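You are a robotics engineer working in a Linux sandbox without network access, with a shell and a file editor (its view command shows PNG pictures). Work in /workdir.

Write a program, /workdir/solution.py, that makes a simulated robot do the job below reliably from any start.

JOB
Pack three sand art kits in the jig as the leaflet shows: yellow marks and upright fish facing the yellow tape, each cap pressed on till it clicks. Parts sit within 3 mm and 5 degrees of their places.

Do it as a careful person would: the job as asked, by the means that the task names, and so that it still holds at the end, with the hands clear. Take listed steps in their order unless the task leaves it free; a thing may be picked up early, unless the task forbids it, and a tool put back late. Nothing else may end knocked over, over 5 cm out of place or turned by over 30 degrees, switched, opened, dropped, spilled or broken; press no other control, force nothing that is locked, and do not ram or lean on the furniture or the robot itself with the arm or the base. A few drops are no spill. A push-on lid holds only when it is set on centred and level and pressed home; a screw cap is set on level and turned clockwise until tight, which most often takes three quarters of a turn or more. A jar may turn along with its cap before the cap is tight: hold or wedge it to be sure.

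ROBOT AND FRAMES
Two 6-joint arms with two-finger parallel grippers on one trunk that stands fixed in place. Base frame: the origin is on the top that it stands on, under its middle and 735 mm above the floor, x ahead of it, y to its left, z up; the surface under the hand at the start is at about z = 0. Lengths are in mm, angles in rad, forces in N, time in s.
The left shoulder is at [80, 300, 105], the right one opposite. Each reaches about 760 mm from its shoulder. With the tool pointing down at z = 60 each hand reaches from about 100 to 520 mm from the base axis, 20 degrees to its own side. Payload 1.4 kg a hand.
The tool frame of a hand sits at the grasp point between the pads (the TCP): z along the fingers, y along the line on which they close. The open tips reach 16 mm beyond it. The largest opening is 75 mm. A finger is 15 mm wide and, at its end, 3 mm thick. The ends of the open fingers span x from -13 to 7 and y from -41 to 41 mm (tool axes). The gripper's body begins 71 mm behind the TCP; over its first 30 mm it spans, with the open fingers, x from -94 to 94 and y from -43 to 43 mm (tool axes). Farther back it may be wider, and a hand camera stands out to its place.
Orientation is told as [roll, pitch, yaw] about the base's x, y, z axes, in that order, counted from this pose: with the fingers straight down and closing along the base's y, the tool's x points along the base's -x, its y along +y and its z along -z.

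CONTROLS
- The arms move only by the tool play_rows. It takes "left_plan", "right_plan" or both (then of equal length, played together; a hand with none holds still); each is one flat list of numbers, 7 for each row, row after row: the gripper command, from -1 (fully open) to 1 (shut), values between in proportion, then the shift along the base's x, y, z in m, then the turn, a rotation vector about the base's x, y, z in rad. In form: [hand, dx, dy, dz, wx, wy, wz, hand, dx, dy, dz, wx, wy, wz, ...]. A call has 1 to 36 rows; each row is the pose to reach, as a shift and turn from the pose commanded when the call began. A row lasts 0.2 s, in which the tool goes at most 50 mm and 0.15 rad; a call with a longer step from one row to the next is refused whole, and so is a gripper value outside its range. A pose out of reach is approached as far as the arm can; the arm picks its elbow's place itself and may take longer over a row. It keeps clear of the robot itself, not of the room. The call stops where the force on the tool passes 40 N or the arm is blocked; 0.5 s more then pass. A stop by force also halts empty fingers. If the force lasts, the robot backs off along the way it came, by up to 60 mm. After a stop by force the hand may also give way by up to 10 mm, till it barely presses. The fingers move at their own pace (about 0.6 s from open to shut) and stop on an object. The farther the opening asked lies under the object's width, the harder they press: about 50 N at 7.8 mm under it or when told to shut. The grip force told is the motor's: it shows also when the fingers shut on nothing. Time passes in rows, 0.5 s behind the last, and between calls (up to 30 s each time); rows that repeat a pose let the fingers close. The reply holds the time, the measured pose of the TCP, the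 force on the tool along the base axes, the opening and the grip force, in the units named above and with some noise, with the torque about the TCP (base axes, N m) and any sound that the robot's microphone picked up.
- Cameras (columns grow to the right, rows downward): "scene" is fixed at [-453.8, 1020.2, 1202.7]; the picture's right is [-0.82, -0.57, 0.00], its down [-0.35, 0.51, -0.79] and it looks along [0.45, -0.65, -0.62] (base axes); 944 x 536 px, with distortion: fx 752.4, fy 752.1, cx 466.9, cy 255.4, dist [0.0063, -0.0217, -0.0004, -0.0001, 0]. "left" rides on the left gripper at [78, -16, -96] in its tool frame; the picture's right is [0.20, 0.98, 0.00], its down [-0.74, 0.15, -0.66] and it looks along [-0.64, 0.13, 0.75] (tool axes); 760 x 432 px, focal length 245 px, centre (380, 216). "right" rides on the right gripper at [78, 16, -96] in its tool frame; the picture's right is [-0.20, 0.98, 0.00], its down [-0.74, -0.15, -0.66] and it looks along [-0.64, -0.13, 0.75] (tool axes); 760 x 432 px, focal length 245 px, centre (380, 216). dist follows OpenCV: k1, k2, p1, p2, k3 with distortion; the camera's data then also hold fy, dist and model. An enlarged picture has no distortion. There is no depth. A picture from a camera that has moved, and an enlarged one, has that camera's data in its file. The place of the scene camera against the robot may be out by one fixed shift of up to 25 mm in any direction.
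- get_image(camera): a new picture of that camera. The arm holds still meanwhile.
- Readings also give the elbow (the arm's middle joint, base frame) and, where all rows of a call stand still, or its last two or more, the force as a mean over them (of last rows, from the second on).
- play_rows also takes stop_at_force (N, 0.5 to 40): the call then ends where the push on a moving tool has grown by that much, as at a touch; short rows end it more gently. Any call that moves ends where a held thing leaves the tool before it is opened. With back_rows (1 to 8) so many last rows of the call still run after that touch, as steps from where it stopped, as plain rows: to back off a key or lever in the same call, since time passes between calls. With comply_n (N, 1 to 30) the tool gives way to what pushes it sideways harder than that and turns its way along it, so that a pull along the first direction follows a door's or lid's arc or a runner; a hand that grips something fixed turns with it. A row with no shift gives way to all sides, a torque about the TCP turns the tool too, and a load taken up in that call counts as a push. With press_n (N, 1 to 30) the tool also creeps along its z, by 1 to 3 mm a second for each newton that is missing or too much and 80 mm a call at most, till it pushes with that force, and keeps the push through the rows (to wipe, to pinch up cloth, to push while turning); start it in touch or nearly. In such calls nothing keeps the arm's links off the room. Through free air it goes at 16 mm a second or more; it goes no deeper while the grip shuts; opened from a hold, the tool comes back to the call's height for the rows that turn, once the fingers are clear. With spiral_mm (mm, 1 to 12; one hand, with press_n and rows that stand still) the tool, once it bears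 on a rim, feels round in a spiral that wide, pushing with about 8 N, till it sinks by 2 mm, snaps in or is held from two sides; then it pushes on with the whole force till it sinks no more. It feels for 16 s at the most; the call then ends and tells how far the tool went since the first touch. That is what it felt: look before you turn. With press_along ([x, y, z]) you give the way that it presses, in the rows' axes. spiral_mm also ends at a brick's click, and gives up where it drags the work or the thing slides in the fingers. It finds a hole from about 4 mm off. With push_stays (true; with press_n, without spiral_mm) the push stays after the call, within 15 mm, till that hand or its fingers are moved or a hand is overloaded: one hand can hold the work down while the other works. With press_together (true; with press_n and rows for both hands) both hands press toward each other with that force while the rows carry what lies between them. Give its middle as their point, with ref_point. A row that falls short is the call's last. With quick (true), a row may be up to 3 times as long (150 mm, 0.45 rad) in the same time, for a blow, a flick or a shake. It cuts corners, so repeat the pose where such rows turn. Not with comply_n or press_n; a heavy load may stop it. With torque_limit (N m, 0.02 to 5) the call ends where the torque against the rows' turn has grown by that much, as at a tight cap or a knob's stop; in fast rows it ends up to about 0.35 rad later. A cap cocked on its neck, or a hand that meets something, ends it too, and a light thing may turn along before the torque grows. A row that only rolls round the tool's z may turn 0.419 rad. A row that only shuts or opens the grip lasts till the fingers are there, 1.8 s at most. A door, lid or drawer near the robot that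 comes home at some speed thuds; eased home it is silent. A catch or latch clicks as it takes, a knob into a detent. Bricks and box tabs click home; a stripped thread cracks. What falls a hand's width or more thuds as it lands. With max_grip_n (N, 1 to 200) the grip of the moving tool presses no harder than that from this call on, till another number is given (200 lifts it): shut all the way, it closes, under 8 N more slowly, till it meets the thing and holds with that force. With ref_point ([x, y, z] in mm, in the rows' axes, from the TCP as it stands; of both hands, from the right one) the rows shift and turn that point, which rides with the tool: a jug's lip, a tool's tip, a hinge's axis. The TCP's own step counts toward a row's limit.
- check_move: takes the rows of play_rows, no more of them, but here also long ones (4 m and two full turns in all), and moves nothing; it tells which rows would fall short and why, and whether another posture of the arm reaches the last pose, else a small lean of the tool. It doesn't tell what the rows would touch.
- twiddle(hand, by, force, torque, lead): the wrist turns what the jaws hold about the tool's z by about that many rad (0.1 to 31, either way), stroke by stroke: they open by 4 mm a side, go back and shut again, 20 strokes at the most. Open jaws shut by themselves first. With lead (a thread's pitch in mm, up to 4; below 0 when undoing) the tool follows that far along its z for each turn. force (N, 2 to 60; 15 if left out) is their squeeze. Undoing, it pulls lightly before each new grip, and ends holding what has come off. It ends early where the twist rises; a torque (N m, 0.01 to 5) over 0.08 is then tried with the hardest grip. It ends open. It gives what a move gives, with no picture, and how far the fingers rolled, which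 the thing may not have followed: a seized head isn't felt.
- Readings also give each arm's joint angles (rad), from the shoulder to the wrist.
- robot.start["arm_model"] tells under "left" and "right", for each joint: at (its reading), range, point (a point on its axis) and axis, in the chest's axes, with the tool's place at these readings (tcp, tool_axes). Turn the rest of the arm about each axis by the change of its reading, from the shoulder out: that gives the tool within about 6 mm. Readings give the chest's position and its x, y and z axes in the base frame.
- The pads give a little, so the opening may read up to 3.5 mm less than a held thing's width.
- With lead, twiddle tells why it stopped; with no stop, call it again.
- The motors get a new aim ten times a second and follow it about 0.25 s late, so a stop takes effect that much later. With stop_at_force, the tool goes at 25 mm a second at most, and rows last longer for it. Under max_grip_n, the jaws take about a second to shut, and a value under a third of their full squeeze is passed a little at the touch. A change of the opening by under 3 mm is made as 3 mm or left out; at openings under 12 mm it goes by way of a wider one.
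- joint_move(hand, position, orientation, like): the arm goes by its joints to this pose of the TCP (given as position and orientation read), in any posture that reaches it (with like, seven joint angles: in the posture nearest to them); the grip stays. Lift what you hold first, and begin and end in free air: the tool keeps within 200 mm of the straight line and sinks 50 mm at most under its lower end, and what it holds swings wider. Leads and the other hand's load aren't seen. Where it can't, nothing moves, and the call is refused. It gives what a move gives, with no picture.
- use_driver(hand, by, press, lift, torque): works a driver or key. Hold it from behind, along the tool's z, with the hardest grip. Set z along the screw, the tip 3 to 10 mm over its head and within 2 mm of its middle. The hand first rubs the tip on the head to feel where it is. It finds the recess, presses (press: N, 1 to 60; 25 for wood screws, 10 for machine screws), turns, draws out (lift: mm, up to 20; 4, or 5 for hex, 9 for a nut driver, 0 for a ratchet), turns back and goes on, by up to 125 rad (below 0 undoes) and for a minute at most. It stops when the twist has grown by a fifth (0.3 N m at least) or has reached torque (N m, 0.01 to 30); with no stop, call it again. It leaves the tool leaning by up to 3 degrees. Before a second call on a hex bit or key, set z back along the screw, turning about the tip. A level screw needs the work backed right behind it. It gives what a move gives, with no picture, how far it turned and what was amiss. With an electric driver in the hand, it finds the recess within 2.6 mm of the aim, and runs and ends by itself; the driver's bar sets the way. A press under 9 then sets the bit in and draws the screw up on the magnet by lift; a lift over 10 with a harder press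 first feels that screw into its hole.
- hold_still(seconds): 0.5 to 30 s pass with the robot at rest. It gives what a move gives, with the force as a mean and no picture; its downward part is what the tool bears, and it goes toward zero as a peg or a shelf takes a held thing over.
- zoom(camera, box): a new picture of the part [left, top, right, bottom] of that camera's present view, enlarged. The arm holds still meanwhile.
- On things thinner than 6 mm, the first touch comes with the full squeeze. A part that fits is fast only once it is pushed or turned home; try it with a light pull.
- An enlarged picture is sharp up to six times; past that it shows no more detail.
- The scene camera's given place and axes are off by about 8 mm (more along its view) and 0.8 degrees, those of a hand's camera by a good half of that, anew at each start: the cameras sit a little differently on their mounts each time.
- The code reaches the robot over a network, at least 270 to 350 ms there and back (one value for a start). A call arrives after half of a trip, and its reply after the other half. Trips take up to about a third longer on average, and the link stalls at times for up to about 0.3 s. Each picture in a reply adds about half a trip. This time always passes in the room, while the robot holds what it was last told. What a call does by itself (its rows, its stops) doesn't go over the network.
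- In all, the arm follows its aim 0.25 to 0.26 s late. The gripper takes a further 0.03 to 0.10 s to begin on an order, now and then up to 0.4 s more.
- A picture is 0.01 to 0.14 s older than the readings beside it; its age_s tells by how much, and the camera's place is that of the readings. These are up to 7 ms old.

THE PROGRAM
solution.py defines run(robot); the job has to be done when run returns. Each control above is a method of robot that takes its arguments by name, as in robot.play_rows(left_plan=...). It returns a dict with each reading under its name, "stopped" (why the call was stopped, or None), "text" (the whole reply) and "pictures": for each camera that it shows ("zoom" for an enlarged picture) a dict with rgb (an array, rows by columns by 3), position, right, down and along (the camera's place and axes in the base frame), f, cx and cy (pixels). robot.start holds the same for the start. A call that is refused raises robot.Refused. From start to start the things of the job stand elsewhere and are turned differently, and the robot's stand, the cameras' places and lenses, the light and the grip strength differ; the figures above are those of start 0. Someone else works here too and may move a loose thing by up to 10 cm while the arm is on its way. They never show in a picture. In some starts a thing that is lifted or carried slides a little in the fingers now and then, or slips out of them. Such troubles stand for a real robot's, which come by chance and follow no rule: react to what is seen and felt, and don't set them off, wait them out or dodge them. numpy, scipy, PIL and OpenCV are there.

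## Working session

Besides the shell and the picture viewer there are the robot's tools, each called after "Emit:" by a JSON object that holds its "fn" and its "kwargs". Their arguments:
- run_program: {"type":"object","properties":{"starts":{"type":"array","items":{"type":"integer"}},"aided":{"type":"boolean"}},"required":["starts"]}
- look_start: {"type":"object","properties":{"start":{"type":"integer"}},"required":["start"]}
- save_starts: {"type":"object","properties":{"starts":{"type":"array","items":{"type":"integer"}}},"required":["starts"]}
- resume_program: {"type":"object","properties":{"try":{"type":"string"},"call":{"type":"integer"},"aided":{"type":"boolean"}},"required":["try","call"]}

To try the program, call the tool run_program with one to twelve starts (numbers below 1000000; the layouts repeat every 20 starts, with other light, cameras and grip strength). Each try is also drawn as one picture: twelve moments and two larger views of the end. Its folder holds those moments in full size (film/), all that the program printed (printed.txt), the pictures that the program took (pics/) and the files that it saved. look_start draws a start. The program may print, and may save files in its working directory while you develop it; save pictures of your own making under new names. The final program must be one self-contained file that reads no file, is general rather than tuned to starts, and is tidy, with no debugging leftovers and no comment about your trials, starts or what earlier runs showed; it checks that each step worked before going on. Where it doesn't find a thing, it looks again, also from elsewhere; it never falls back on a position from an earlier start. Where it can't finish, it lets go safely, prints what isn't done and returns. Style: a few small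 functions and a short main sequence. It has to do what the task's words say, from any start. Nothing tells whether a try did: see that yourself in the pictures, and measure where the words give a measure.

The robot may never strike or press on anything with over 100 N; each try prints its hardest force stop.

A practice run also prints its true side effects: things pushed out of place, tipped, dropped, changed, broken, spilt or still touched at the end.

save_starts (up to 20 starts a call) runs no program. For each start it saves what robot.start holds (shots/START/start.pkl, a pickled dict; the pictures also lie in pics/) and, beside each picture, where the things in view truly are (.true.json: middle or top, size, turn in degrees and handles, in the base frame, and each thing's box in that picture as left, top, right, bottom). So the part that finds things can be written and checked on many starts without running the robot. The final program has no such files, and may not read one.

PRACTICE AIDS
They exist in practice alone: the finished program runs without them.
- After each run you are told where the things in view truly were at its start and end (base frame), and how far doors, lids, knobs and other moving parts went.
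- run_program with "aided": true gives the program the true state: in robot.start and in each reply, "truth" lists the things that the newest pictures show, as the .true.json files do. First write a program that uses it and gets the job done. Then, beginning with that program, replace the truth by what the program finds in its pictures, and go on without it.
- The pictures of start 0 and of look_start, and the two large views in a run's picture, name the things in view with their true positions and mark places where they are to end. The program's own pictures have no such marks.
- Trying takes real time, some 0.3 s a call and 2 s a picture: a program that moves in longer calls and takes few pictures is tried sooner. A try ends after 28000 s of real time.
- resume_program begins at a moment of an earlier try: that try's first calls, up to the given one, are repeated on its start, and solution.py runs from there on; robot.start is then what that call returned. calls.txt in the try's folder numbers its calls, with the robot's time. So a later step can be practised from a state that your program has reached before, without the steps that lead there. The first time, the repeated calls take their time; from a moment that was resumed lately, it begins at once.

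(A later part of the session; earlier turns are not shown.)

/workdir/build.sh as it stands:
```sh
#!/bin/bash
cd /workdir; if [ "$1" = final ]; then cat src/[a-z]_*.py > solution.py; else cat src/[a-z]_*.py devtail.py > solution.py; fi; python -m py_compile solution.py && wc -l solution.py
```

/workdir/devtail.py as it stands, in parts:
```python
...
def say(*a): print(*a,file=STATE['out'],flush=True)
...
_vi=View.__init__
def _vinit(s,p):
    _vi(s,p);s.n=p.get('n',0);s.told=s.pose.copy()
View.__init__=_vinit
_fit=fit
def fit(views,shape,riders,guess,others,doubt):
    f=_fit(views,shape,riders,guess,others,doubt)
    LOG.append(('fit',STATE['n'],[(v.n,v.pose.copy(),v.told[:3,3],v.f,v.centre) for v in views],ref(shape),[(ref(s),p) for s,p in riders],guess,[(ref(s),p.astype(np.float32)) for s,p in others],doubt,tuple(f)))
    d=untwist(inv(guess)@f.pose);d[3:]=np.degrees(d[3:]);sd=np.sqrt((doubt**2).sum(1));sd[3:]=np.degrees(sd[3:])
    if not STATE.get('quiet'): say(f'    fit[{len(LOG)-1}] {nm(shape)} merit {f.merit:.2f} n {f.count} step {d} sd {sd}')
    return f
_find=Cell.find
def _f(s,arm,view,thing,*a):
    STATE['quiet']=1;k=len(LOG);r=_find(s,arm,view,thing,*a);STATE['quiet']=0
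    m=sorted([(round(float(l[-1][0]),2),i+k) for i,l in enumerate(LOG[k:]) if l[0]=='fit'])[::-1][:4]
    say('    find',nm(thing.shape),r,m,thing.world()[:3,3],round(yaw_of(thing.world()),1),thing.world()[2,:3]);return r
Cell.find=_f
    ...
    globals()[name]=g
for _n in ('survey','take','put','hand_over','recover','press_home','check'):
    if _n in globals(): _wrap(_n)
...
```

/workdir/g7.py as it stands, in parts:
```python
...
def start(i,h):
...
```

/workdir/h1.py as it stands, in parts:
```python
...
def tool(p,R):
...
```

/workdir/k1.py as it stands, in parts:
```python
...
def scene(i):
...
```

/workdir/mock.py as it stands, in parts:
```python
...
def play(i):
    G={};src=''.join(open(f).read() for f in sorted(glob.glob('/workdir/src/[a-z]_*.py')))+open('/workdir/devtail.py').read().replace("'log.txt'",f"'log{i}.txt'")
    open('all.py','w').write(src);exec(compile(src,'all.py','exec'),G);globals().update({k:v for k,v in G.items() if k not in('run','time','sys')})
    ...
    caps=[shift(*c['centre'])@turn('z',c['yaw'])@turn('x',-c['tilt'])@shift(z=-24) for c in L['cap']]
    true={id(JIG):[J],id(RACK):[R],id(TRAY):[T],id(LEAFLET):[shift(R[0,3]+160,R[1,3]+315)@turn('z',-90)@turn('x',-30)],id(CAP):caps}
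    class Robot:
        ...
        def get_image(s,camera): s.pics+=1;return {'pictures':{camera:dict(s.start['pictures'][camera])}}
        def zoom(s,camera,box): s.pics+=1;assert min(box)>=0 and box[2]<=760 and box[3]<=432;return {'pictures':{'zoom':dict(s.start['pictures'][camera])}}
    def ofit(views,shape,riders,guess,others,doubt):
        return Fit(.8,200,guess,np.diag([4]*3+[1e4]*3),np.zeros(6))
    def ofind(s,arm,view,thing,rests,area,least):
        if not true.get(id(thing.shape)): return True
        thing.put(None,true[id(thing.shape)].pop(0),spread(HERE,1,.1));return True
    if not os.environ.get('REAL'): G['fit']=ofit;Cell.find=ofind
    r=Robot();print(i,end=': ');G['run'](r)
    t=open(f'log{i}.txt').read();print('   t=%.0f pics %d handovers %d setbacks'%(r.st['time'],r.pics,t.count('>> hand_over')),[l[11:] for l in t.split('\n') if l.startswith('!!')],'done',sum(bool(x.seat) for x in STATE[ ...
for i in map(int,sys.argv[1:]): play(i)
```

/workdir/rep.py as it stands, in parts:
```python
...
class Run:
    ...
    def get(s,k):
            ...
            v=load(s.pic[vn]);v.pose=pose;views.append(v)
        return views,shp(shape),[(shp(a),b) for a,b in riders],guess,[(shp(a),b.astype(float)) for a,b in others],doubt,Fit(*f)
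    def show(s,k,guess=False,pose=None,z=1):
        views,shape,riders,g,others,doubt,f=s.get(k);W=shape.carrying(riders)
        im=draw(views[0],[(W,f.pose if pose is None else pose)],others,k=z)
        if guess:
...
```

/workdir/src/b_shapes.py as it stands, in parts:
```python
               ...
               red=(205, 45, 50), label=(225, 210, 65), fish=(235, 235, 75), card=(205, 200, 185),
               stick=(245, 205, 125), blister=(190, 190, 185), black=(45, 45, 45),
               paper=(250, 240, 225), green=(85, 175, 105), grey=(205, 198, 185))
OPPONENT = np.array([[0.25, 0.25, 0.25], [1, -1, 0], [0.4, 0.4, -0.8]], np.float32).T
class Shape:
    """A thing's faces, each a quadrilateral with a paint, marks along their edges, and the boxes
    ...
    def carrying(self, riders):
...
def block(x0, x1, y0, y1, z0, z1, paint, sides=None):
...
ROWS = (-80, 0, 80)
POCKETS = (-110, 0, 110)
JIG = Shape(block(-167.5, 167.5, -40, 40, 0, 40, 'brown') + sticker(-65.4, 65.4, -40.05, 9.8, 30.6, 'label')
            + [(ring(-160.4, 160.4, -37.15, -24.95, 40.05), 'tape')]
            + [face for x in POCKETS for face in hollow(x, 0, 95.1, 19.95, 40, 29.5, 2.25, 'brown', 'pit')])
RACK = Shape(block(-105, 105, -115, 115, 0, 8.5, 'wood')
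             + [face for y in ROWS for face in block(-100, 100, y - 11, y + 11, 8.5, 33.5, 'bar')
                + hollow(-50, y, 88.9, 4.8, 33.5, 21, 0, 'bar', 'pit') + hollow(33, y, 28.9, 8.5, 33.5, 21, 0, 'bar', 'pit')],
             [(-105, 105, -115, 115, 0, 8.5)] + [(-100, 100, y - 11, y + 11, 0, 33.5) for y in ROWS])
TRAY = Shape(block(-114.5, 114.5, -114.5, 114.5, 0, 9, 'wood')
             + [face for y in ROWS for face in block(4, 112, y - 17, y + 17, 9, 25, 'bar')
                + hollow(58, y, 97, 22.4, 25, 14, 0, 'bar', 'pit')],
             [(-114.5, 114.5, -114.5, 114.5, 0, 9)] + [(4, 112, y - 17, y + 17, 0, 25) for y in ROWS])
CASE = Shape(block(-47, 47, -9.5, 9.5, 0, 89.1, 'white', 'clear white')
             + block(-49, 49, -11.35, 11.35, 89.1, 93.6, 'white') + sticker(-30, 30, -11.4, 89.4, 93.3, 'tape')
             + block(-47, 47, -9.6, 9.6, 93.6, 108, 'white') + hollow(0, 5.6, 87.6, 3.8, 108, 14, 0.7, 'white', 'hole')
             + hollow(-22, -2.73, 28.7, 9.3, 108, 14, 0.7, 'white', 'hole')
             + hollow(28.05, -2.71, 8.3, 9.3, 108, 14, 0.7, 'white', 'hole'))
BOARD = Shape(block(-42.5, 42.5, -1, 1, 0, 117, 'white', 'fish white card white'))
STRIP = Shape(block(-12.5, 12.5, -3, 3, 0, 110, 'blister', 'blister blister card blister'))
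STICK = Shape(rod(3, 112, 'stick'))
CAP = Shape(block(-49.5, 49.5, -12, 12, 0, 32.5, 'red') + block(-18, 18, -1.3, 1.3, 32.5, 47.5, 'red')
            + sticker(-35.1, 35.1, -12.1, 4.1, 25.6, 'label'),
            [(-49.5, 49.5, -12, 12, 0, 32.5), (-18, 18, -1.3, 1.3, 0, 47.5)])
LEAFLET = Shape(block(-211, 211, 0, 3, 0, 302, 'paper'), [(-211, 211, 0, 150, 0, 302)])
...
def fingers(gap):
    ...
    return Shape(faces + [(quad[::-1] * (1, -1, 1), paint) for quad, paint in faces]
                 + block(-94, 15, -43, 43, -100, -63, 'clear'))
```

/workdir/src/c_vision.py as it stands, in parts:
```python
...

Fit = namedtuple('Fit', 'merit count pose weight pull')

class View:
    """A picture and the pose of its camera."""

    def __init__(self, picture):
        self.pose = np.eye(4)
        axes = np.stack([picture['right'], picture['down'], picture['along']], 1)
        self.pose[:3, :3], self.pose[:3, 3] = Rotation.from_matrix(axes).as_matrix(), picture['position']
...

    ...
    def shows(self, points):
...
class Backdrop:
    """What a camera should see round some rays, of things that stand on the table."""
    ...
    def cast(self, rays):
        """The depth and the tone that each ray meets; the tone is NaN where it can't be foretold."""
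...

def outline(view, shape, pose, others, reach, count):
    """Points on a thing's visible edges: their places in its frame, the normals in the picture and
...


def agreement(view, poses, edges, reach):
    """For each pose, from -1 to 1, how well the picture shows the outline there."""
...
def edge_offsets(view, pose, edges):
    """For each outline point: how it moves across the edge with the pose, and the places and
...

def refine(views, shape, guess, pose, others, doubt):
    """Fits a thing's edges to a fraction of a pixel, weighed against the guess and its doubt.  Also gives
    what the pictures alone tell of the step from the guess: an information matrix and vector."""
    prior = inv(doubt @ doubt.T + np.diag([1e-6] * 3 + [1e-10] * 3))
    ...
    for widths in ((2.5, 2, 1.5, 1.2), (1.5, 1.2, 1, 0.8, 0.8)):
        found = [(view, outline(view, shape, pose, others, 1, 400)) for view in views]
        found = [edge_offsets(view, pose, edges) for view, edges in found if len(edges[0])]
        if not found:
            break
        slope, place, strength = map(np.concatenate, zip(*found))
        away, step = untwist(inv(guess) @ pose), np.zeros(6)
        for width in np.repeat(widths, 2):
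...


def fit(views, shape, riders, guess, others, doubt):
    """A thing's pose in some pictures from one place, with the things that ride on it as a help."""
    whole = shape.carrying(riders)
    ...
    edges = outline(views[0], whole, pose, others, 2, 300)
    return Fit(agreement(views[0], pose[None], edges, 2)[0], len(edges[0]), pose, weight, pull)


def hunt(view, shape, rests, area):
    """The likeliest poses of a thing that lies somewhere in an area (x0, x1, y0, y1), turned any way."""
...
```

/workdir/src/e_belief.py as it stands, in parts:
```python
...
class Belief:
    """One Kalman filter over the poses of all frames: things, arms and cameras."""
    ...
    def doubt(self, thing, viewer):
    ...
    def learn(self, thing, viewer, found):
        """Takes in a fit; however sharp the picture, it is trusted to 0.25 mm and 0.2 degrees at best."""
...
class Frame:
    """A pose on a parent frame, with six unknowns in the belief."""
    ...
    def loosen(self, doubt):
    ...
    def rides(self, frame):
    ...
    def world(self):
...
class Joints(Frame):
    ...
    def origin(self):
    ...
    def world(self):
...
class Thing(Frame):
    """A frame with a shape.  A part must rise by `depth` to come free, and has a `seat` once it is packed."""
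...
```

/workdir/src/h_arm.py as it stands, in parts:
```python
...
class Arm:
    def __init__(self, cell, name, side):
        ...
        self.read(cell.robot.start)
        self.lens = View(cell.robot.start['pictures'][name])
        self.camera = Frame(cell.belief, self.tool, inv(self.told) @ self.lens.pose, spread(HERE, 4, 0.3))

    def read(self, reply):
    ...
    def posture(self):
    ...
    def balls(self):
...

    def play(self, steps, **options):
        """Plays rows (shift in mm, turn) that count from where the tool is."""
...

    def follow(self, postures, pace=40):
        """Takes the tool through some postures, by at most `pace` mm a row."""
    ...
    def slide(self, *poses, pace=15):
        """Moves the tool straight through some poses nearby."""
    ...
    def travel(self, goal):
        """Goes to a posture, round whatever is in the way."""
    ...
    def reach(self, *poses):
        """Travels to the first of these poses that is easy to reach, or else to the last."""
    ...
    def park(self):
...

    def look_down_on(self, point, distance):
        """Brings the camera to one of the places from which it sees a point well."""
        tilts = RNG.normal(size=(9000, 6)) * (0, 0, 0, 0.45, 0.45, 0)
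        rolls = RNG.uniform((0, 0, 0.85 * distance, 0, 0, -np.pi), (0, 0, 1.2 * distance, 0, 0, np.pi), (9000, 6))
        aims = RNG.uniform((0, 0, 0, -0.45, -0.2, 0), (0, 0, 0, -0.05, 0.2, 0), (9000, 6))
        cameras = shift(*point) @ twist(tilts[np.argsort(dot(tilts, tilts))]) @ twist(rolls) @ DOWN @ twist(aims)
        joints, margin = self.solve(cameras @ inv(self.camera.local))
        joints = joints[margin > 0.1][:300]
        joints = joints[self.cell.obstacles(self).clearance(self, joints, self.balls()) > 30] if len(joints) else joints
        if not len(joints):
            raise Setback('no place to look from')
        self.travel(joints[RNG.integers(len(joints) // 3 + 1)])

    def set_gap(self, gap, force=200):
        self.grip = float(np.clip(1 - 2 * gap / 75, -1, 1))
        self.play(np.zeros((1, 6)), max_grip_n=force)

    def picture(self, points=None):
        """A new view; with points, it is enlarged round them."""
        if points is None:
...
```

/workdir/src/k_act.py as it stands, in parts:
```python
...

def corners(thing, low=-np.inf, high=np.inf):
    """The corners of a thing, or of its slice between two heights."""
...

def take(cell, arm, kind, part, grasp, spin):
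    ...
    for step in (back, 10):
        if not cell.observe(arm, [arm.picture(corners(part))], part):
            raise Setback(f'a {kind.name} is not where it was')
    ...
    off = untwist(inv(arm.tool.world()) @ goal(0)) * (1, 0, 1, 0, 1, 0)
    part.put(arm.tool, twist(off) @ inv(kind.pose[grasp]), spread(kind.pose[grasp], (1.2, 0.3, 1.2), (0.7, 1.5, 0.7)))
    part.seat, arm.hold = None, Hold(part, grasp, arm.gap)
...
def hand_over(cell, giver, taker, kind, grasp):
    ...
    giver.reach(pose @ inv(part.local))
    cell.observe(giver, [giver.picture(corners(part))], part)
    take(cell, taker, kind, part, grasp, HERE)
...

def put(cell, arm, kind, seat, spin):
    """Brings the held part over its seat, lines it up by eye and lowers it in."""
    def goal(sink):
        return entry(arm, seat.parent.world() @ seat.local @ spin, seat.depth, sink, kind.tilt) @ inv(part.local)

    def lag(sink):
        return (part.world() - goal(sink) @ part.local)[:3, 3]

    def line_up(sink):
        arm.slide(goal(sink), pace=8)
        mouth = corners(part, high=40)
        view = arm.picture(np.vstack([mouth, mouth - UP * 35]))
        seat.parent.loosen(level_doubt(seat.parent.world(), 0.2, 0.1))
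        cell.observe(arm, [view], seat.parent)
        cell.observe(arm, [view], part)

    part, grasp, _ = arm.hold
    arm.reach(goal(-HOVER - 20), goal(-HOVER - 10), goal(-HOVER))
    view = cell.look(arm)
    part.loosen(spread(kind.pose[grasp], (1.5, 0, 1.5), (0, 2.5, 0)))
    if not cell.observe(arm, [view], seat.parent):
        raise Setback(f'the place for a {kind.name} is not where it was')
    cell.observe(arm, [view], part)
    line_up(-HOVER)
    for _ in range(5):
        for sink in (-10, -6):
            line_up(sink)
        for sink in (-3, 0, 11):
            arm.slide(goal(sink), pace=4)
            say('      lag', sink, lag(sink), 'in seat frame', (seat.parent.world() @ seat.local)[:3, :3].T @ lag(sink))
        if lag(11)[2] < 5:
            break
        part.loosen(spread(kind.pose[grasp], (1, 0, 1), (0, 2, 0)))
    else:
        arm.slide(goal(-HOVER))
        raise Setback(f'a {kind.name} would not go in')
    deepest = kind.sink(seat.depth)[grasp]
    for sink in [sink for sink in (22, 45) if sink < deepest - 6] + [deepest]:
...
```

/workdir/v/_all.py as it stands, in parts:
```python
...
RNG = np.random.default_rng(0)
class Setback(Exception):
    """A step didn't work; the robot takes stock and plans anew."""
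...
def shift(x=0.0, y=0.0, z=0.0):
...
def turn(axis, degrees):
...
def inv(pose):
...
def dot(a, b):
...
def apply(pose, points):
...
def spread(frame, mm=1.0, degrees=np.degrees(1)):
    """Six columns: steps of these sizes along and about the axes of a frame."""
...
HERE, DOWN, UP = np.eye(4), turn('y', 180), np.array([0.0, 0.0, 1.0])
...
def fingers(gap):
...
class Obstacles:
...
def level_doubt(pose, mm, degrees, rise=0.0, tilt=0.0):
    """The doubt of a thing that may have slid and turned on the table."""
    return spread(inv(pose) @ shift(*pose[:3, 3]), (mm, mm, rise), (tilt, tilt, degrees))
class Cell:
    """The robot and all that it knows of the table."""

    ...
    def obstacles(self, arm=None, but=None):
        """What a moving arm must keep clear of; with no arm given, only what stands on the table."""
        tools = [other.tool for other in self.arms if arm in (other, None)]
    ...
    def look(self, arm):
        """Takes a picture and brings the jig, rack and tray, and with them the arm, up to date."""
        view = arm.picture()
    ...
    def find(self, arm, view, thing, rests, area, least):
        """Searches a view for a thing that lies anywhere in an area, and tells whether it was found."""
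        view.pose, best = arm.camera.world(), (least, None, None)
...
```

```bash
cd /workdir && python - <<'E'
import re
def sub(f,a,b,n=1):
    s=open(f).read();assert s.count(a)>=1,(f,a);open(f,'w').write(s.replace(a,b) if n==0 else s.replace(a,b,n))
# shapes
f='src/b_shapes.py'
s=open(f).read()
s=re.sub(r"LEAFLET = .*\nGREEN_BASKET.*\nGREY_BASKET.*\n","LINK = Shape(block(-38, 38, -38, 38, -30, 290, 'clear'))\n",s)
s=s.replace("""blister=(190, 190, 185), black=(45, 45, 45),
               paper=(250, 240, 225), green=(85, 175, 105), grey=(205, 198, 185))""","""blister=(190, 190, 185), black=(45, 45, 45))""")
s=s.replace("+ block(-94, 15, -43, 43, -100, -63, 'clear'))","+ block(-94, 15, -43, 43, -100, -63, 'clear') + block(-80, -8, -36, 36, -260, -100, 'clear'))")
open(f,'w').write(s)
# vision
f='src/c_vision.py'
sub(f,'''    def __init__(self, picture):
        self.pose = np.eye(4)
''','''    def __init__(self, picture, camera=None):
        self.camera, self.pose = camera, np.eye(4)
''')
sub(f,'''def outline(view''','''def in_sight(view, shape, pose, others):
    """The share of a thing that is in the picture and not behind other things."""
    points = apply(inv(view.pose) @ pose, shape.marks[::len(shape.marks) // 200 + 1])
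    rays = view.rays(view.pixels(points))
    return (view.shows(points) & (Backdrop(others, view.pose, rays, 0).cast(rays)[0] > points[:, 2] - 8)).mean()


def outline(view''')
sub(f,"Fit = namedtuple('Fit', 'merit count pose weight pull')","Fit = namedtuple('Fit', 'merit count share pose weight pull')")
sub(f,"return Fit(agreement(views[0], pose[None], edges, 2)[0], len(edges[0]), pose, weight, pull)","return Fit(agreement(view, pose[None], edges, 2)[0], len(edges[0]), in_sight(view, whole, pose, others), pose, weight, pull)")
sub(f,'''def fit(views, shape, riders, guess, others, doubt):
    """A thing's pose in some pictures from one place, with''','''def fit(view, shape, riders, guess, others, doubt):
    """A thing's pose in a picture, with''')
sub(f,"views[0]","view",0)
sub(f,"refine(views, shape","refine(view, shape",0)
sub(f,"what the pictures alone tell of","what the picture alone tells of")
sub(f,'''        found = [(view, outline(view, shape, pose, others, 1, 400)) for view in views]
        found = [edge_offsets(view, pose, edges) for view, edges in found if len(edges[0])]
        if not found:
            break
        slope, place, strength = map(np.concatenate, zip(*found))
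''','''        edges = outline(view, shape, pose, others, 1, 400)
        if not len(edges[0]):
            break
        slope, place, strength = edge_offsets(view, pose, edges)
''')
# belief: camera
open('src/e_belief.py','a').write('''

class Camera(Frame):
    def __init__(self, belief, robot, name, parent, mount, doubt):
        self.robot, self.name, self.lens = robot, name, View(robot.start['pictures'][name])
        super().__init__(belief, parent, inv(mount) @ self.lens.pose, doubt)

    def picture(self, points=None):
        """A new view; with points, it is enlarged round them."""
        if points is None:
            return View(self.robot.get_image(camera=self.name)['pictures'][self.name], self)
        pixels, size = self.lens.pixels(apply(inv(self.world()), points)), self.lens.size
        half = size / 2 * np.clip(((np.ptp(pixels, axis=0) + 25) / size).max(), 0.25, 0.8)
        middle = np.clip((pixels.min(0) + pixels.max(0)) / 2, half, size - half)
        box = np.r_[middle - half, middle + half].round().astype(int).tolist()
        return View(self.robot.zoom(camera=self.name, box=box)['pictures']['zoom'], self)
''')
f='src/h_arm.py'
s=open(f).read()
s=s[:s.index("\n    def picture(self")]
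s=s.replace('''        self.lens = View(cell.robot.start['pictures'][name])
        self.camera = Frame(cell.belief, self.tool, inv(self.told) @ self.lens.pose, spread(HERE, 4, 0.3))
''','''        self.camera = Camera(cell.belief, cell.robot, name, self.tool, self.told, spread(HERE, 4, 0.3))
''')
s=s.replace('''    def play(self''','''    def shapes(self):
        """The hand and the two long links, which may hide things from a camera."""
        _, places, axes = forward(self.joints.origin(), self.posture())
        links = shift(*places[1:3].T)
        for link, way in zip(links, np.diff(places[1:4], axis=0) / [[UPPER_ARM], [FOREARM]]):
            link[:3, :3] = np.c_[np.cross(axes[1], way), axes[1], way]
        return [(self.tool.shape, self.tool.world())] + [(LINK, link) for link in links]

    def play(self''')
s=s.replace("RNG.uniform((0, 0, 0, -0.45, -0.2, 0), (0, 0, 0, -0.05, 0.2, 0), (9000, 6))","RNG.uniform((0, 0, 0, -0.45, -0.2, 0), (0, 0, 0, -0.25, 0.2, 0), (9000, 6))")
open(f,'w').write(s)
E
cat > src/i_cell.py <<'E'


# ---------------------------------------------------------------- the work place

TRUNK = np.reshape([(-150, 48, -48, 48, 0, 70), (-150, 25, -30, 30, 0, 800), (20, 100, 260, 340, 0, 130),
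                    (20, 100, -340, -260, 0, 130), (-900, -130, -900, 900, 0, 900), (730, 900, -900, 900, 0, 900)], (-1, 3, 2))


def surroundings(far, right, left):
    """Boxes for what may stand beyond the job's things: the leaning leaflet, baskets and walls."""
    beside = np.reshape([(150, 900, -1999, right - 25, 0, 90), (150, 900, left + 40, 1999, 0, 80),
                         (-900, 900, -1999, right - 230, 0, 900), (-900, 900, left + 400, 1999, 0, 900)], (-1, 3, 2))
    return [(beside, HERE), (np.reshape((0, 300, -900, 900, 0, 305), (1, 3, 2)), shift(far) @ turn('y', 30))]


def level_doubt(pose, mm, degrees, rise=0.0, tilt=0.0):
    """The doubt of a thing that may have slid and turned on the table."""
    return spread(inv(pose) @ shift(*pose[:3, 3]), (mm, mm, rise), (tilt, tilt, degrees))


class Cell:
    """The robot and all that it knows of the table."""

    def __init__(self, robot):
        self.robot, self.belief, self.things, self.failures = robot, Belief(), [], []
        self.keep_out = surroundings(400, -520, 400) + [(np.reshape((110, 900, -900, 900, 0, 135), (1, 3, 2)), HERE)]
        self.arms = [Arm(self, 'left', 1), Arm(self, 'right', -1)]
        self.scene = Camera(self.belief, robot, 'scene', None, HERE, spread(HERE, 15, 0.8))
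        self.probe = Thing(self.belief, None, None, HERE, np.zeros((6, 6)))

    def add(self, shape, parent=None, local=shift(z=-9000), doubt=np.zeros((6, 6)), depth=0):
        self.things.append(Thing(self.belief, shape, parent, local, doubt, depth))
        return self.things[-1]

    def all(self, *shapes):
        return [thing for thing in self.things if thing.shape in shapes]

    def obstacles(self, arm=None, but=None):
        """What a moving arm must keep clear of; with no arm given, only what stands on the table."""
        tools = [other.tool for other in self.arms if arm in (other, None)]
        boxes = [(thing.shape.boxes, thing.world()) for thing in self.things if thing is not but and thing.parent not in tools]
        boxes += [box for other in self.arms if other.tool not in tools for box in other.boxes()]
        return Obstacles(boxes + [(TRUNK, HERE)] + self.keep_out)

    def riders(self, thing):
        return [(rider.shape, inv(thing.world()) @ rider.world()) for rider in self.things if rider.rides(thing)]

    def measure(self, view, thing, stand_in=None):
        """Fits a thing to a view, near to where it, or a stand-in, is believed to be."""
        view.pose, frame = view.camera.world(), stand_in or thing
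        others = [(other.shape, other.world()) for other in self.things if other is not thing and not other.rides(thing)]
        others += [shape for arm in self.arms for shape in arm.shapes()[arm.tool is thing:]]
        return fit(view, thing.shape, self.riders(thing), frame.world(), others, self.belief.doubt(frame, view.camera))

    def observe(self, view, thing, least=0.2):
        """Learns a thing's pose from a view, and tells whether the view shows it."""
        found = self.measure(view, thing)
        seen = found.merit > least and found.count > 30
        if seen:
            self.belief.learn(thing, view.camera, found)
        return seen

    def look(self, arm):
        """Takes a picture and brings the jig, rack and tray, and with them the arm, up to date."""
        view = arm.camera.picture()
        for thing in self.all(JIG, RACK, TRAY):
            thing.loosen(level_doubt(thing.world(), 0.4, 0.1))
            marks = apply(inv(arm.camera.world()) @ thing.world(), thing.shape.marks)
            if (view.shows(marks) & (dot(marks, marks) < 600 ** 2)).mean() > 0.7:
                self.observe(view, thing, 0.35)
        return view

    def overview(self, point, arm=None):
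        """A view of a place from above, by the given hand or else by the nearer one."""
        arm = arm or self.arms[int(point[1] < 0)]
        self.arms[arm.side > 0].park()
        arm.look_down_on((*point[:2], 0), 350)
        view = self.look(arm)
        self.observe(view, arm.tool, 0.4)
        return view

    def find(self, view, thing, rests, area, least):
        """Searches a view for a thing that lies anywhere in an area, and tells whether it was found."""
        view.pose, best = view.camera.world(), (least, None, None)
        taken = Obstacles([(TRUNK, HERE)] + [(other.shape.boxes, other.world()) for other in self.things
                                             if other is not thing and not other.rides(thing)])
        size = np.ptp(thing.shape.bounds, axis=1).max()
        uneven = (4, 3) if size < 200 else (0, 0)
        for pose in hunt(view, thing.shape.carrying(self.riders(thing)), rests, area):
            self.probe.put(None, pose, level_doubt(pose, size / 25, 5, *uneven))
            found = self.measure(view, thing, self.probe)
            merit = found.merit * np.sqrt(found.share)
            if merit > best[0] and taken.distance(apply(found.pose, thing.shape.bounds.mean(1)[None]))[0] > 0:
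                best = merit, pose, found
        _, pose, found = best
        if found:
            thing.put(None, pose, level_doubt(pose, 60, 20, *uneven))
            self.belief.learn(thing, view.camera, found)
        return bool(found)
E
cat > src/j_survey.py <<'E'


# ---------------------------------------------------------------- finding the things

TABLE_AREA = (130, 460, -560, 620)
RACK_SLOTS = ((BOARD, -50, (0.8, 1, 0.3), (1.5, 0.3, 0.8)), (STRIP, 33, (1, 1, 0.3), (2.5, 1.5, 3)), (STICK, 85, (1, 1, 0.3), (3, 3, 0)))
LYING = [turn('x', -90) @ shift(y=-12), turn('x', 90) @ shift(y=12)]
CAP_RESTS = [shift(z=9) @ rest for rest in [HERE] + LYING]


def near(thing, reach):
    return (thing.world()[:2, 3:] + (-reach, reach)).ravel()


def locate(cell, thing, rests, area):
    """Searches an area for a thing, by the scene camera and then by the hands from one place after
    another.  What is found must also show in a second view from close by."""
    x0, x1, y0, y1 = area
    for attempt in range(8):
        thing.put(None, shift(z=-9000), np.zeros((6, 6)))
        if attempt:
            view = cell.overview(((x0 + x1) / 2, y0 + (y1 - y0) * ((attempt * 0.618 + 0.15) % 1)))
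        else:
            view = cell.scene.picture(np.array(list(itertools.product((x0, x1), (y0, y1), (0, 100)))))
        if cell.find(view, thing, rests, area, 0.3):
            view = cell.overview(thing.world()[:2, 3])
            if thing.shape is CAP:
                view = view.camera.picture(apply(thing.world(), CAP.marks * 3))
            if cell.find(view, thing, rests, near(thing, 50), 0.42):
                return
    raise Setback('something of the job is not to be seen')


def survey(cell):
    """Finds the jig, the rack, the tray and the caps, and learns from them how far the arms are out."""
    jig, rack, tray = [cell.add(shape) for shape in (JIG, RACK, TRAY)]
    for y in ROWS:
        cell.add(CASE, tray, shift(58, y, 11), spread(HERE, (0.8, 0.8, 0.3), (0.5, 0.3, 0.8)), 14)
        for shape, x, mm, degrees in RACK_SLOTS:
            cell.add(shape, rack, shift(x, y, 12), spread(HERE, mm, degrees), 21.5)
    for arm in cell.arms:
        arm.follow([arm.posture() - (0, 0.35, 0, 0, 0, 0)])
        arm.park()
    for thing in (jig, rack, tray):
        locate(cell, thing, [HERE], TABLE_AREA)
    marks = np.concatenate([apply(thing.world(), thing.shape.marks) for thing in (jig, rack, tray)])
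    cell.keep_out = surroundings(marks[:, 0].max(), marks[:, 1].min(), marks[:, 1].max())
    for arm in cell.arms[::-1]:
        for thing in sorted((jig, rack, tray), key=lambda thing: -arm.side * thing.world()[1, 3])[:2] * 2:
            cell.overview(thing.world()[:2, 3], arm)
    for _ in POCKETS:
        locate(cell, cell.add(CAP, depth=10), CAP_RESTS, near(tray, 160))
E
python - <<'E'
import re
f='/workdir/src/k_act.py';s=open(f).read()
s=re.sub(r"cell\.observe\((arm|giver), \[(.*?)\], ",r"cell.observe(\2, ",s)
s=s.replace("arm.picture(","arm.camera.picture(").replace("giver.picture(","giver.camera.picture(")
a=s.index("def put(");b=s.index("    deepest = kind.sink")
s=s[:a]+'''def put(cell, arm, kind, seat, spin):
    """Brings the held part over its seat, lines it up by eye and lowers it in."""
    def goal(sink):
        return entry(arm, seat.parent.world() @ seat.local @ spin, seat.depth, sink, kind.tilt) @ inv(part.local)

    def lag(sink):
        return (part.world() - goal(sink) @ part.local)[:3, 3]

    def line_up(sink):
        arm.slide(goal(sink), pace=8)
        mouth = corners(part, high=40)
        view = arm.camera.picture(np.vstack([mouth, mouth - UP * 35]))
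        seat.parent.loosen(level_doubt(seat.parent.world(), 0.2, 0.1))
        cell.observe(view, seat.parent)
        cell.observe(view, part)

    part, grasp, _ = arm.hold
    arm.reach(goal(-HOVER - 20), goal(-HOVER - 10), goal(-HOVER))
    view = cell.look(arm)
    if not cell.observe(view, seat.parent, 0.12):
        raise Setback(f'the place for a {kind.name} is not where it was')
    for sink in (-HOVER, -10, -6):
        line_up(sink)
    sighted, across = part.local, kind.pose[grasp][:3, 1]
    for along, aside in POKES:
        part.local = sighted @ shift(*along * np.cross(across, UP) + aside * across)
        for sink in (-4, 0, 10):
            arm.slide(goal(sink), pace=4)
        say('      poke', along, aside, 'lag in seat frame', (seat.parent.world() @ seat.local)[:3, :3].T @ lag(sink))
        if lag(10)[2] < 5:
            break
        arm.slide(goal(-4))
    else:
        part.local = sighted
        arm.slide(goal(-HOVER))
        raise Setback(f'a {kind.name} would not go in')
'''+s[b:]
s=s.replace('''def corners(''','''POKES = ((0, 0), (2.5, 0), (-2.5, 0), (0, 1.2), (0, -1.2), (5, 0), (-5, 0), (7.5, 0), (-7.5, 0))


def corners(''',1)
s=s.replace("if not cell.observe(arm.camera.picture(corners(part)), part):","if not cell.observe(arm.camera.picture(corners(part)), part, 0.12):")
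s=s.replace("spread(kind.pose[grasp], (1.2, 0.3, 1.2), (0.7, 1.5, 0.7))","spread(kind.pose[grasp], (0.8, 0.3, 0.8), (0.6, 0.8, 0.6))")
open(f,'w').write(s)
f='/workdir/devtail.py';s=open(f).read()
s=s.replace("def _vinit(s,p):\n    _vi(s,p)","def _vinit(s,p,c=None):\n    _vi(s,p,c)")
s=s.replace("def fit(views,shape,riders,guess,others,doubt):\n    f=_fit(views,","def fit(view,shape,riders,guess,others,doubt):\n    views=[view];f=_fit(view,")
s=s.replace("merit {f.merit:.2f} n {f.count}","merit {f.merit:.2f} n {f.count} sh {f.share:.2f}")
s=s.replace("def _f(s,arm,view,thing,*a):","def _f(s,view,thing,*a):").replace("_find(s,arm,view,thing,*a)","_find(s,view,thing,*a)")
s=s.replace("round(float(l[-1][0]),2)","round(float(l[-1][0]*l[-1][2]**.5),2)").replace("say('    find',nm","say('    find',view.camera.name,nm")
s=s.replace("('survey','take'","('survey','locate','take'")
open(f,'w').write(s)
f='/workdir/mock.py';s=open(f).read()
s=s.replace(",id(LEAFLET):[shift(R[0,3]+160,R[1,3]+315)@turn('z',-90)@turn('x',-30)]","")
s=s.replace("Fit(.8,200,guess","Fit(.8,200,1,guess").replace("def ofind(s,arm,view,","def ofind(s,view,")
s=s.replace("""        if not true.get(id(thing.shape)): return True
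        thing.put(None,true[id(thing.shape)].pop(0),spread(HERE,1,.1));return True""","""        if not hasattr(thing,'mock'): thing.mock=true[id(thing.shape)].pop(0)
        thing.put(None,thing.mock,spread(HERE,1,.1));return True""")
s=s.replace("box[2]<=760 and box[3]<=432;","camera=='scene' or box[2]<=760 and box[3]<=432;")
s=s.replace("t.count('>> hand_over'))","t.count('>> hand_over'))")
open(f,'w').write(s)
f='/workdir/rep.py';s=open(f).read()
s=s.replace("doubt,Fit(*f)","doubt,Fit(*(f if len(f)==6 else f[:2]+(1,)+f[2:]))");open(f,'w').write(s)
E
export OMP_NUM_THREADS=1 OPENBLAS_NUM_THREADS=1; (python mock.py 0 1 2 3 4 5 6 7 8 9 > v/mock1.txt 2>&1 & python mock.py 10 11 12 13 14 15 16 17 18 19 > v/mock2.txt 2>&1; wait); cat v/mock1.txt v/mock2.txt | grep -v "^  File\|^    [a-z^~]\|^cpu" | cut -c1-250
```

```text
0: Traceback (most recent call last):
         ~~~~^^^^^^^^^^^^
                                                                                                                                                                                     ~^^^^^^^^
                                                                                                                                                                                     ~^^^^^^^^
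Setback: no place to look from
   t=87 pics 15 handovers 0 setbacks ['no place to look from'] done 0
1: cpu 15 calls 605
   t=780 pics 188 handovers 6 setbacks [] done 15
2: cpu 11 calls 536
   t=665 pics 168 handovers 2 setbacks [] done 15
3: Traceback (most recent call last):
         ~~~~^^^^^^^^^^^^
                                                                                                                                                                                     ~^^^^^^^^
                                                                                                                                                                                     ~^^^^^^^^
Setback: no place to look from
   t=93 pics 15 handovers 0 setbacks ['no place to look from'] done 0
4: Traceback (most recent call last):
         ~~~~^^^^^^^^^^^^
                                                                                                                                                                                     ~^^^^^^^^
                                                                                                                                                                                     ~^^^^^^^^
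Setback: no place to look from
   t=77 pics 15 handovers 0 setbacks ['no place to look from'] done 0
5: cpu 13 calls 600
   t=769 pics 183 handovers 6 setbacks ['the hands have no place to meet'] done 15
6: cpu 12 calls 622
   t=812 pics 193 handovers 7 setbacks [] done 15
7: Traceback (most recent call last):
         ~~~~^^^^^^^^^^^^
                                                                                                                                                                                     ~^^^^^^^^
                                                                                                                                                                                     ~^^^^^^^^
Setback: no place to look from
   t=87 pics 15 handovers 0 setbacks ['no place to look from'] done 0
8: Traceback (most recent call last):
         ~~~~^^^^^^^^^^^^
                                                                                                                                                                                     ~^^^^^^^^
                                                                                                                                                                                     ~^^^^^^^^
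Setback: no place to look from
   t=89 pics 15 handovers 0 setbacks ['no place to look from'] done 0
9: cpu 14 calls 605
   t=770 pics 188 handovers 6 setbacks [] done 15
10: Traceback (most recent call last):
         ~~~~^^^^^^^^^^^^
                                                                                                                                                                                     ~^^^^^^^^
                                                                                                                                                                                     ~^^^^^^^^
Setback: no place to look from
   t=88 pics 15 handovers 0 setbacks ['no place to look from'] done 0
11: Traceback (most recent call last):
         ~~~~^^^^^^^^^^^^
                                                                                                                                                                                     ~^^^^^^^^
                                                                                                                                                                                     ~^^^^^^^^
Setback: no place to look from
   t=67 pics 15 handovers 0 setbacks ['no place to look from'] done 0
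12: Traceback (most recent call last):
         ~~~~^^^^^^^^^^^^
                                                                                                                                                                                     ~^^^^^^^^
                                                                                                                                                                                     ~^^^^^^^^
Setback: no place to look from
   t=89 pics 15 handovers 0 setbacks ['no place to look from'] done 0
13: Traceback (most recent call last):
         ~~~~^^^^^^^^^^^^
                                                                                                                                                                                     ~^^^^^^^^
                                                                                                                                                                                     ~^^^^^^^^
Setback: no place to look from
   t=94 pics 15 handovers 0 setbacks ['no place to look from'] done 0
14: cpu 16 calls 667
   t=880 pics 203 handovers 9 setbacks [] done 15
15: cpu 11 calls 665
   t=857 pics 208 handovers 10 setbacks [] done 15
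16: Traceback (most recent call last):
         ~~~~^^^^^^^^^^^^
                               ~~~~^^^^^^^^^^^^^^^^^^^
Setback: no cap can be brought to its place
   t=628 pics 159 handovers 2 setbacks ['no cap can be brought to its place', 'no cap can be brought to its place', 'no cap can be brought to its place'] done 14
17: Traceback (most recent call last):
         ~~~~^^^^^^^^^^^^
                                                                                                                                                                                     ~^^^^^^^^
                                                                                                                                                                                     ~^^^^^^^^
Setback: no place to look from
   t=92 pics 15 handovers 0 setbacks ['no place to look from'] done 0
18: cpu 11 calls 565
   t=704 pics 178 handovers 4 setbacks [] done 15
19: Traceback (most recent call last):
         ~~~~^^^^^^^^^^^^
                                                                                                                                                                                     ~^^^^^^^^
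                                                                                                                                                                                     ~^^^^^^^^
Setback: no place to look from
   t=80 pics 15 handovers 0 setbacks ['no place to look from'] done 0
```

```bash
cd /workdir && python - <<'E'
import re
f='src/h_arm.py';s=open(f).read()
a=s.index("    def look_down_on");b=s.index("    def set_gap")
s=s[:a]+'''    def look_down_on(self, point, distance):
        """Brings the camera to one of the places from which it sees a point well, clear of the fingers."""
        joints = RNG.uniform(LOWER + 0.15, UPPER - 0.15, (40000, 6))
        joints[:, 0] = np.arctan2(*(point - self.base)[1::-1]) + joints[:, 0] / 3
        cameras = forward(self.joints.origin(), joints)[0] @ self.camera.local
        sight = point - cameras[:, :3, 3]
        far = np.linalg.norm(sight, axis=1)
        aim = np.einsum('nc,nck->nk', sight / far[:, None], cameras[:, :3, :3])
        flaw = 2 * np.linalg.norm(aim - (0, -0.33, 0.94), axis=1) + abs(np.log(far / distance)) + sight[:, 2] / far
        joints = joints[np.argsort(flaw)[:400]]
        free = self.cell.obstacles(self).clearance(self, joints, self.balls()) > 30
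        if not free.any():
            raise Setback('no place to look from')
        self.travel(joints[free.argmax()])

'''+s[b:]
open(f,'w').write(s)
f='src/i_cell.py';s=open(f).read()
a=s.index("def surroundings");b=s.index("def level_doubt")
s=s[:a]+'''def surroundings(right, left, far):
    """Boxes for what stands round the job's things: baskets and walls beside them, the leaflet behind."""
    beside = np.reshape([(150, 900, -1999, right - 25, 0, 90), (150, 900, left + 40, 1999, 0, 80),
                         (-900, 900, -1999, right - 230, 0, 900), (-900, 900, left + 400, 1999, 0, 900)], (-1, 3, 2))
    return [(beside, HERE), (np.reshape((0, 300, right + 60, left - 120, 0, 305), (1, 3, 2)), shift(far) @ turn('y', 30))]


'''+s[b:]
s=s.replace("surroundings(400, -520, 400)","surroundings(-520, 560, 400)").replace("arm.look_down_on((*point[:2], 0), 350)","arm.look_down_on(np.r_[point[:2], 0], 350)")
open(f,'w').write(s)
f='src/j_survey.py';s=open(f).read()
a=s.index("    marks = np.conc");b=s.index("    for arm in cell.arms[::-1]")
s=s[:a]+'''    marks = np.concatenate([apply(thing.world(), thing.shape.marks) for thing in (rack, tray)])
    cell.keep_out = surroundings(marks[:, 1].min(), marks[:, 1].max(), apply(rack.world(), RACK.marks)[:, 0].max())
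'''+s[b:]
open(f,'w').write(s)
E
cat > mockall.sh <<'E'
export OMP_NUM_THREADS=1 OPENBLAS_NUM_THREADS=1; cd /workdir; (python mock.py 0 1 2 3 4 5 6 7 8 9 > v/mock1.txt 2>&1 & python mock.py 10 11 12 13 14 15 16 17 18 19 > v/mock2.txt 2>&1; wait); cat v/mock1.txt v/mock2.txt | grep -v "^  File\|^    \|^cpu\|^Setback" | sed 's/Traceback.*/TB/' | paste -sd' ' | sed 's/ \([0-9]*:\)/\n\1/g; s/  */ /g' | cut -c1-200
E
bash mockall.sh
```

```text
0: cpu 13 calls 634 t=821 pics 193 handovers 7 setbacks [] done 15
1: cpu 15 calls 629 t=846 pics 193 handovers 7 setbacks [] done 15
2: cpu 13 calls 530 t=642 pics 168 handovers 2 setbacks [] done 15
3: cpu 15 calls 554 t=718 pics 173 handovers 3 setbacks [] done 15
4: cpu 12 calls 530 t=625 pics 168 handovers 2 setbacks [] done 15
5: cpu 14 calls 579 t=718 pics 178 handovers 4 setbacks [] done 15
6: cpu 12 calls 619 t=798 pics 193 handovers 7 setbacks [] done 15
7: cpu 14 calls 585 t=745 pics 183 handovers 5 setbacks [] done 15
8: cpu 14 calls 580 t=704 pics 183 handovers 5 setbacks [] done 15
9: cpu 16 calls 608 t=780 pics 188 handovers 6 setbacks [] done 15
10: cpu 12 calls 496 t=554 pics 158 handovers 0 setbacks [] done 15
11: cpu 12 calls 555 t=711 pics 173 handovers 3 setbacks [] done 15
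12: cpu 12 calls 563 t=705 pics 178 handovers 4 setbacks [] done 15
13: cpu 13 calls 599 t=767 pics 188 handovers 6 setbacks [] done 15
14: cpu 16 calls 663 t=862 pics 203 handovers 9 setbacks [] done 15
15: cpu 13 calls 665 t=858 pics 208 handovers 10 setbacks [] done 15
16: cpu 14 calls 553 t=703 pics 173 handovers 3 setbacks [] done 15
17: cpu 12 calls 512 t=606 pics 163 handovers 1 setbacks [] done 15
18: cpu 14 calls 605 t=789 pics 188 handovers 6 setbacks [] done 15
19: cpu 13 calls 570 t=739 pics 178 handovers 4 setbacks [] done 15
```

```bash
cd /workdir && ./build.sh
```

```text
1311 solution.py
```

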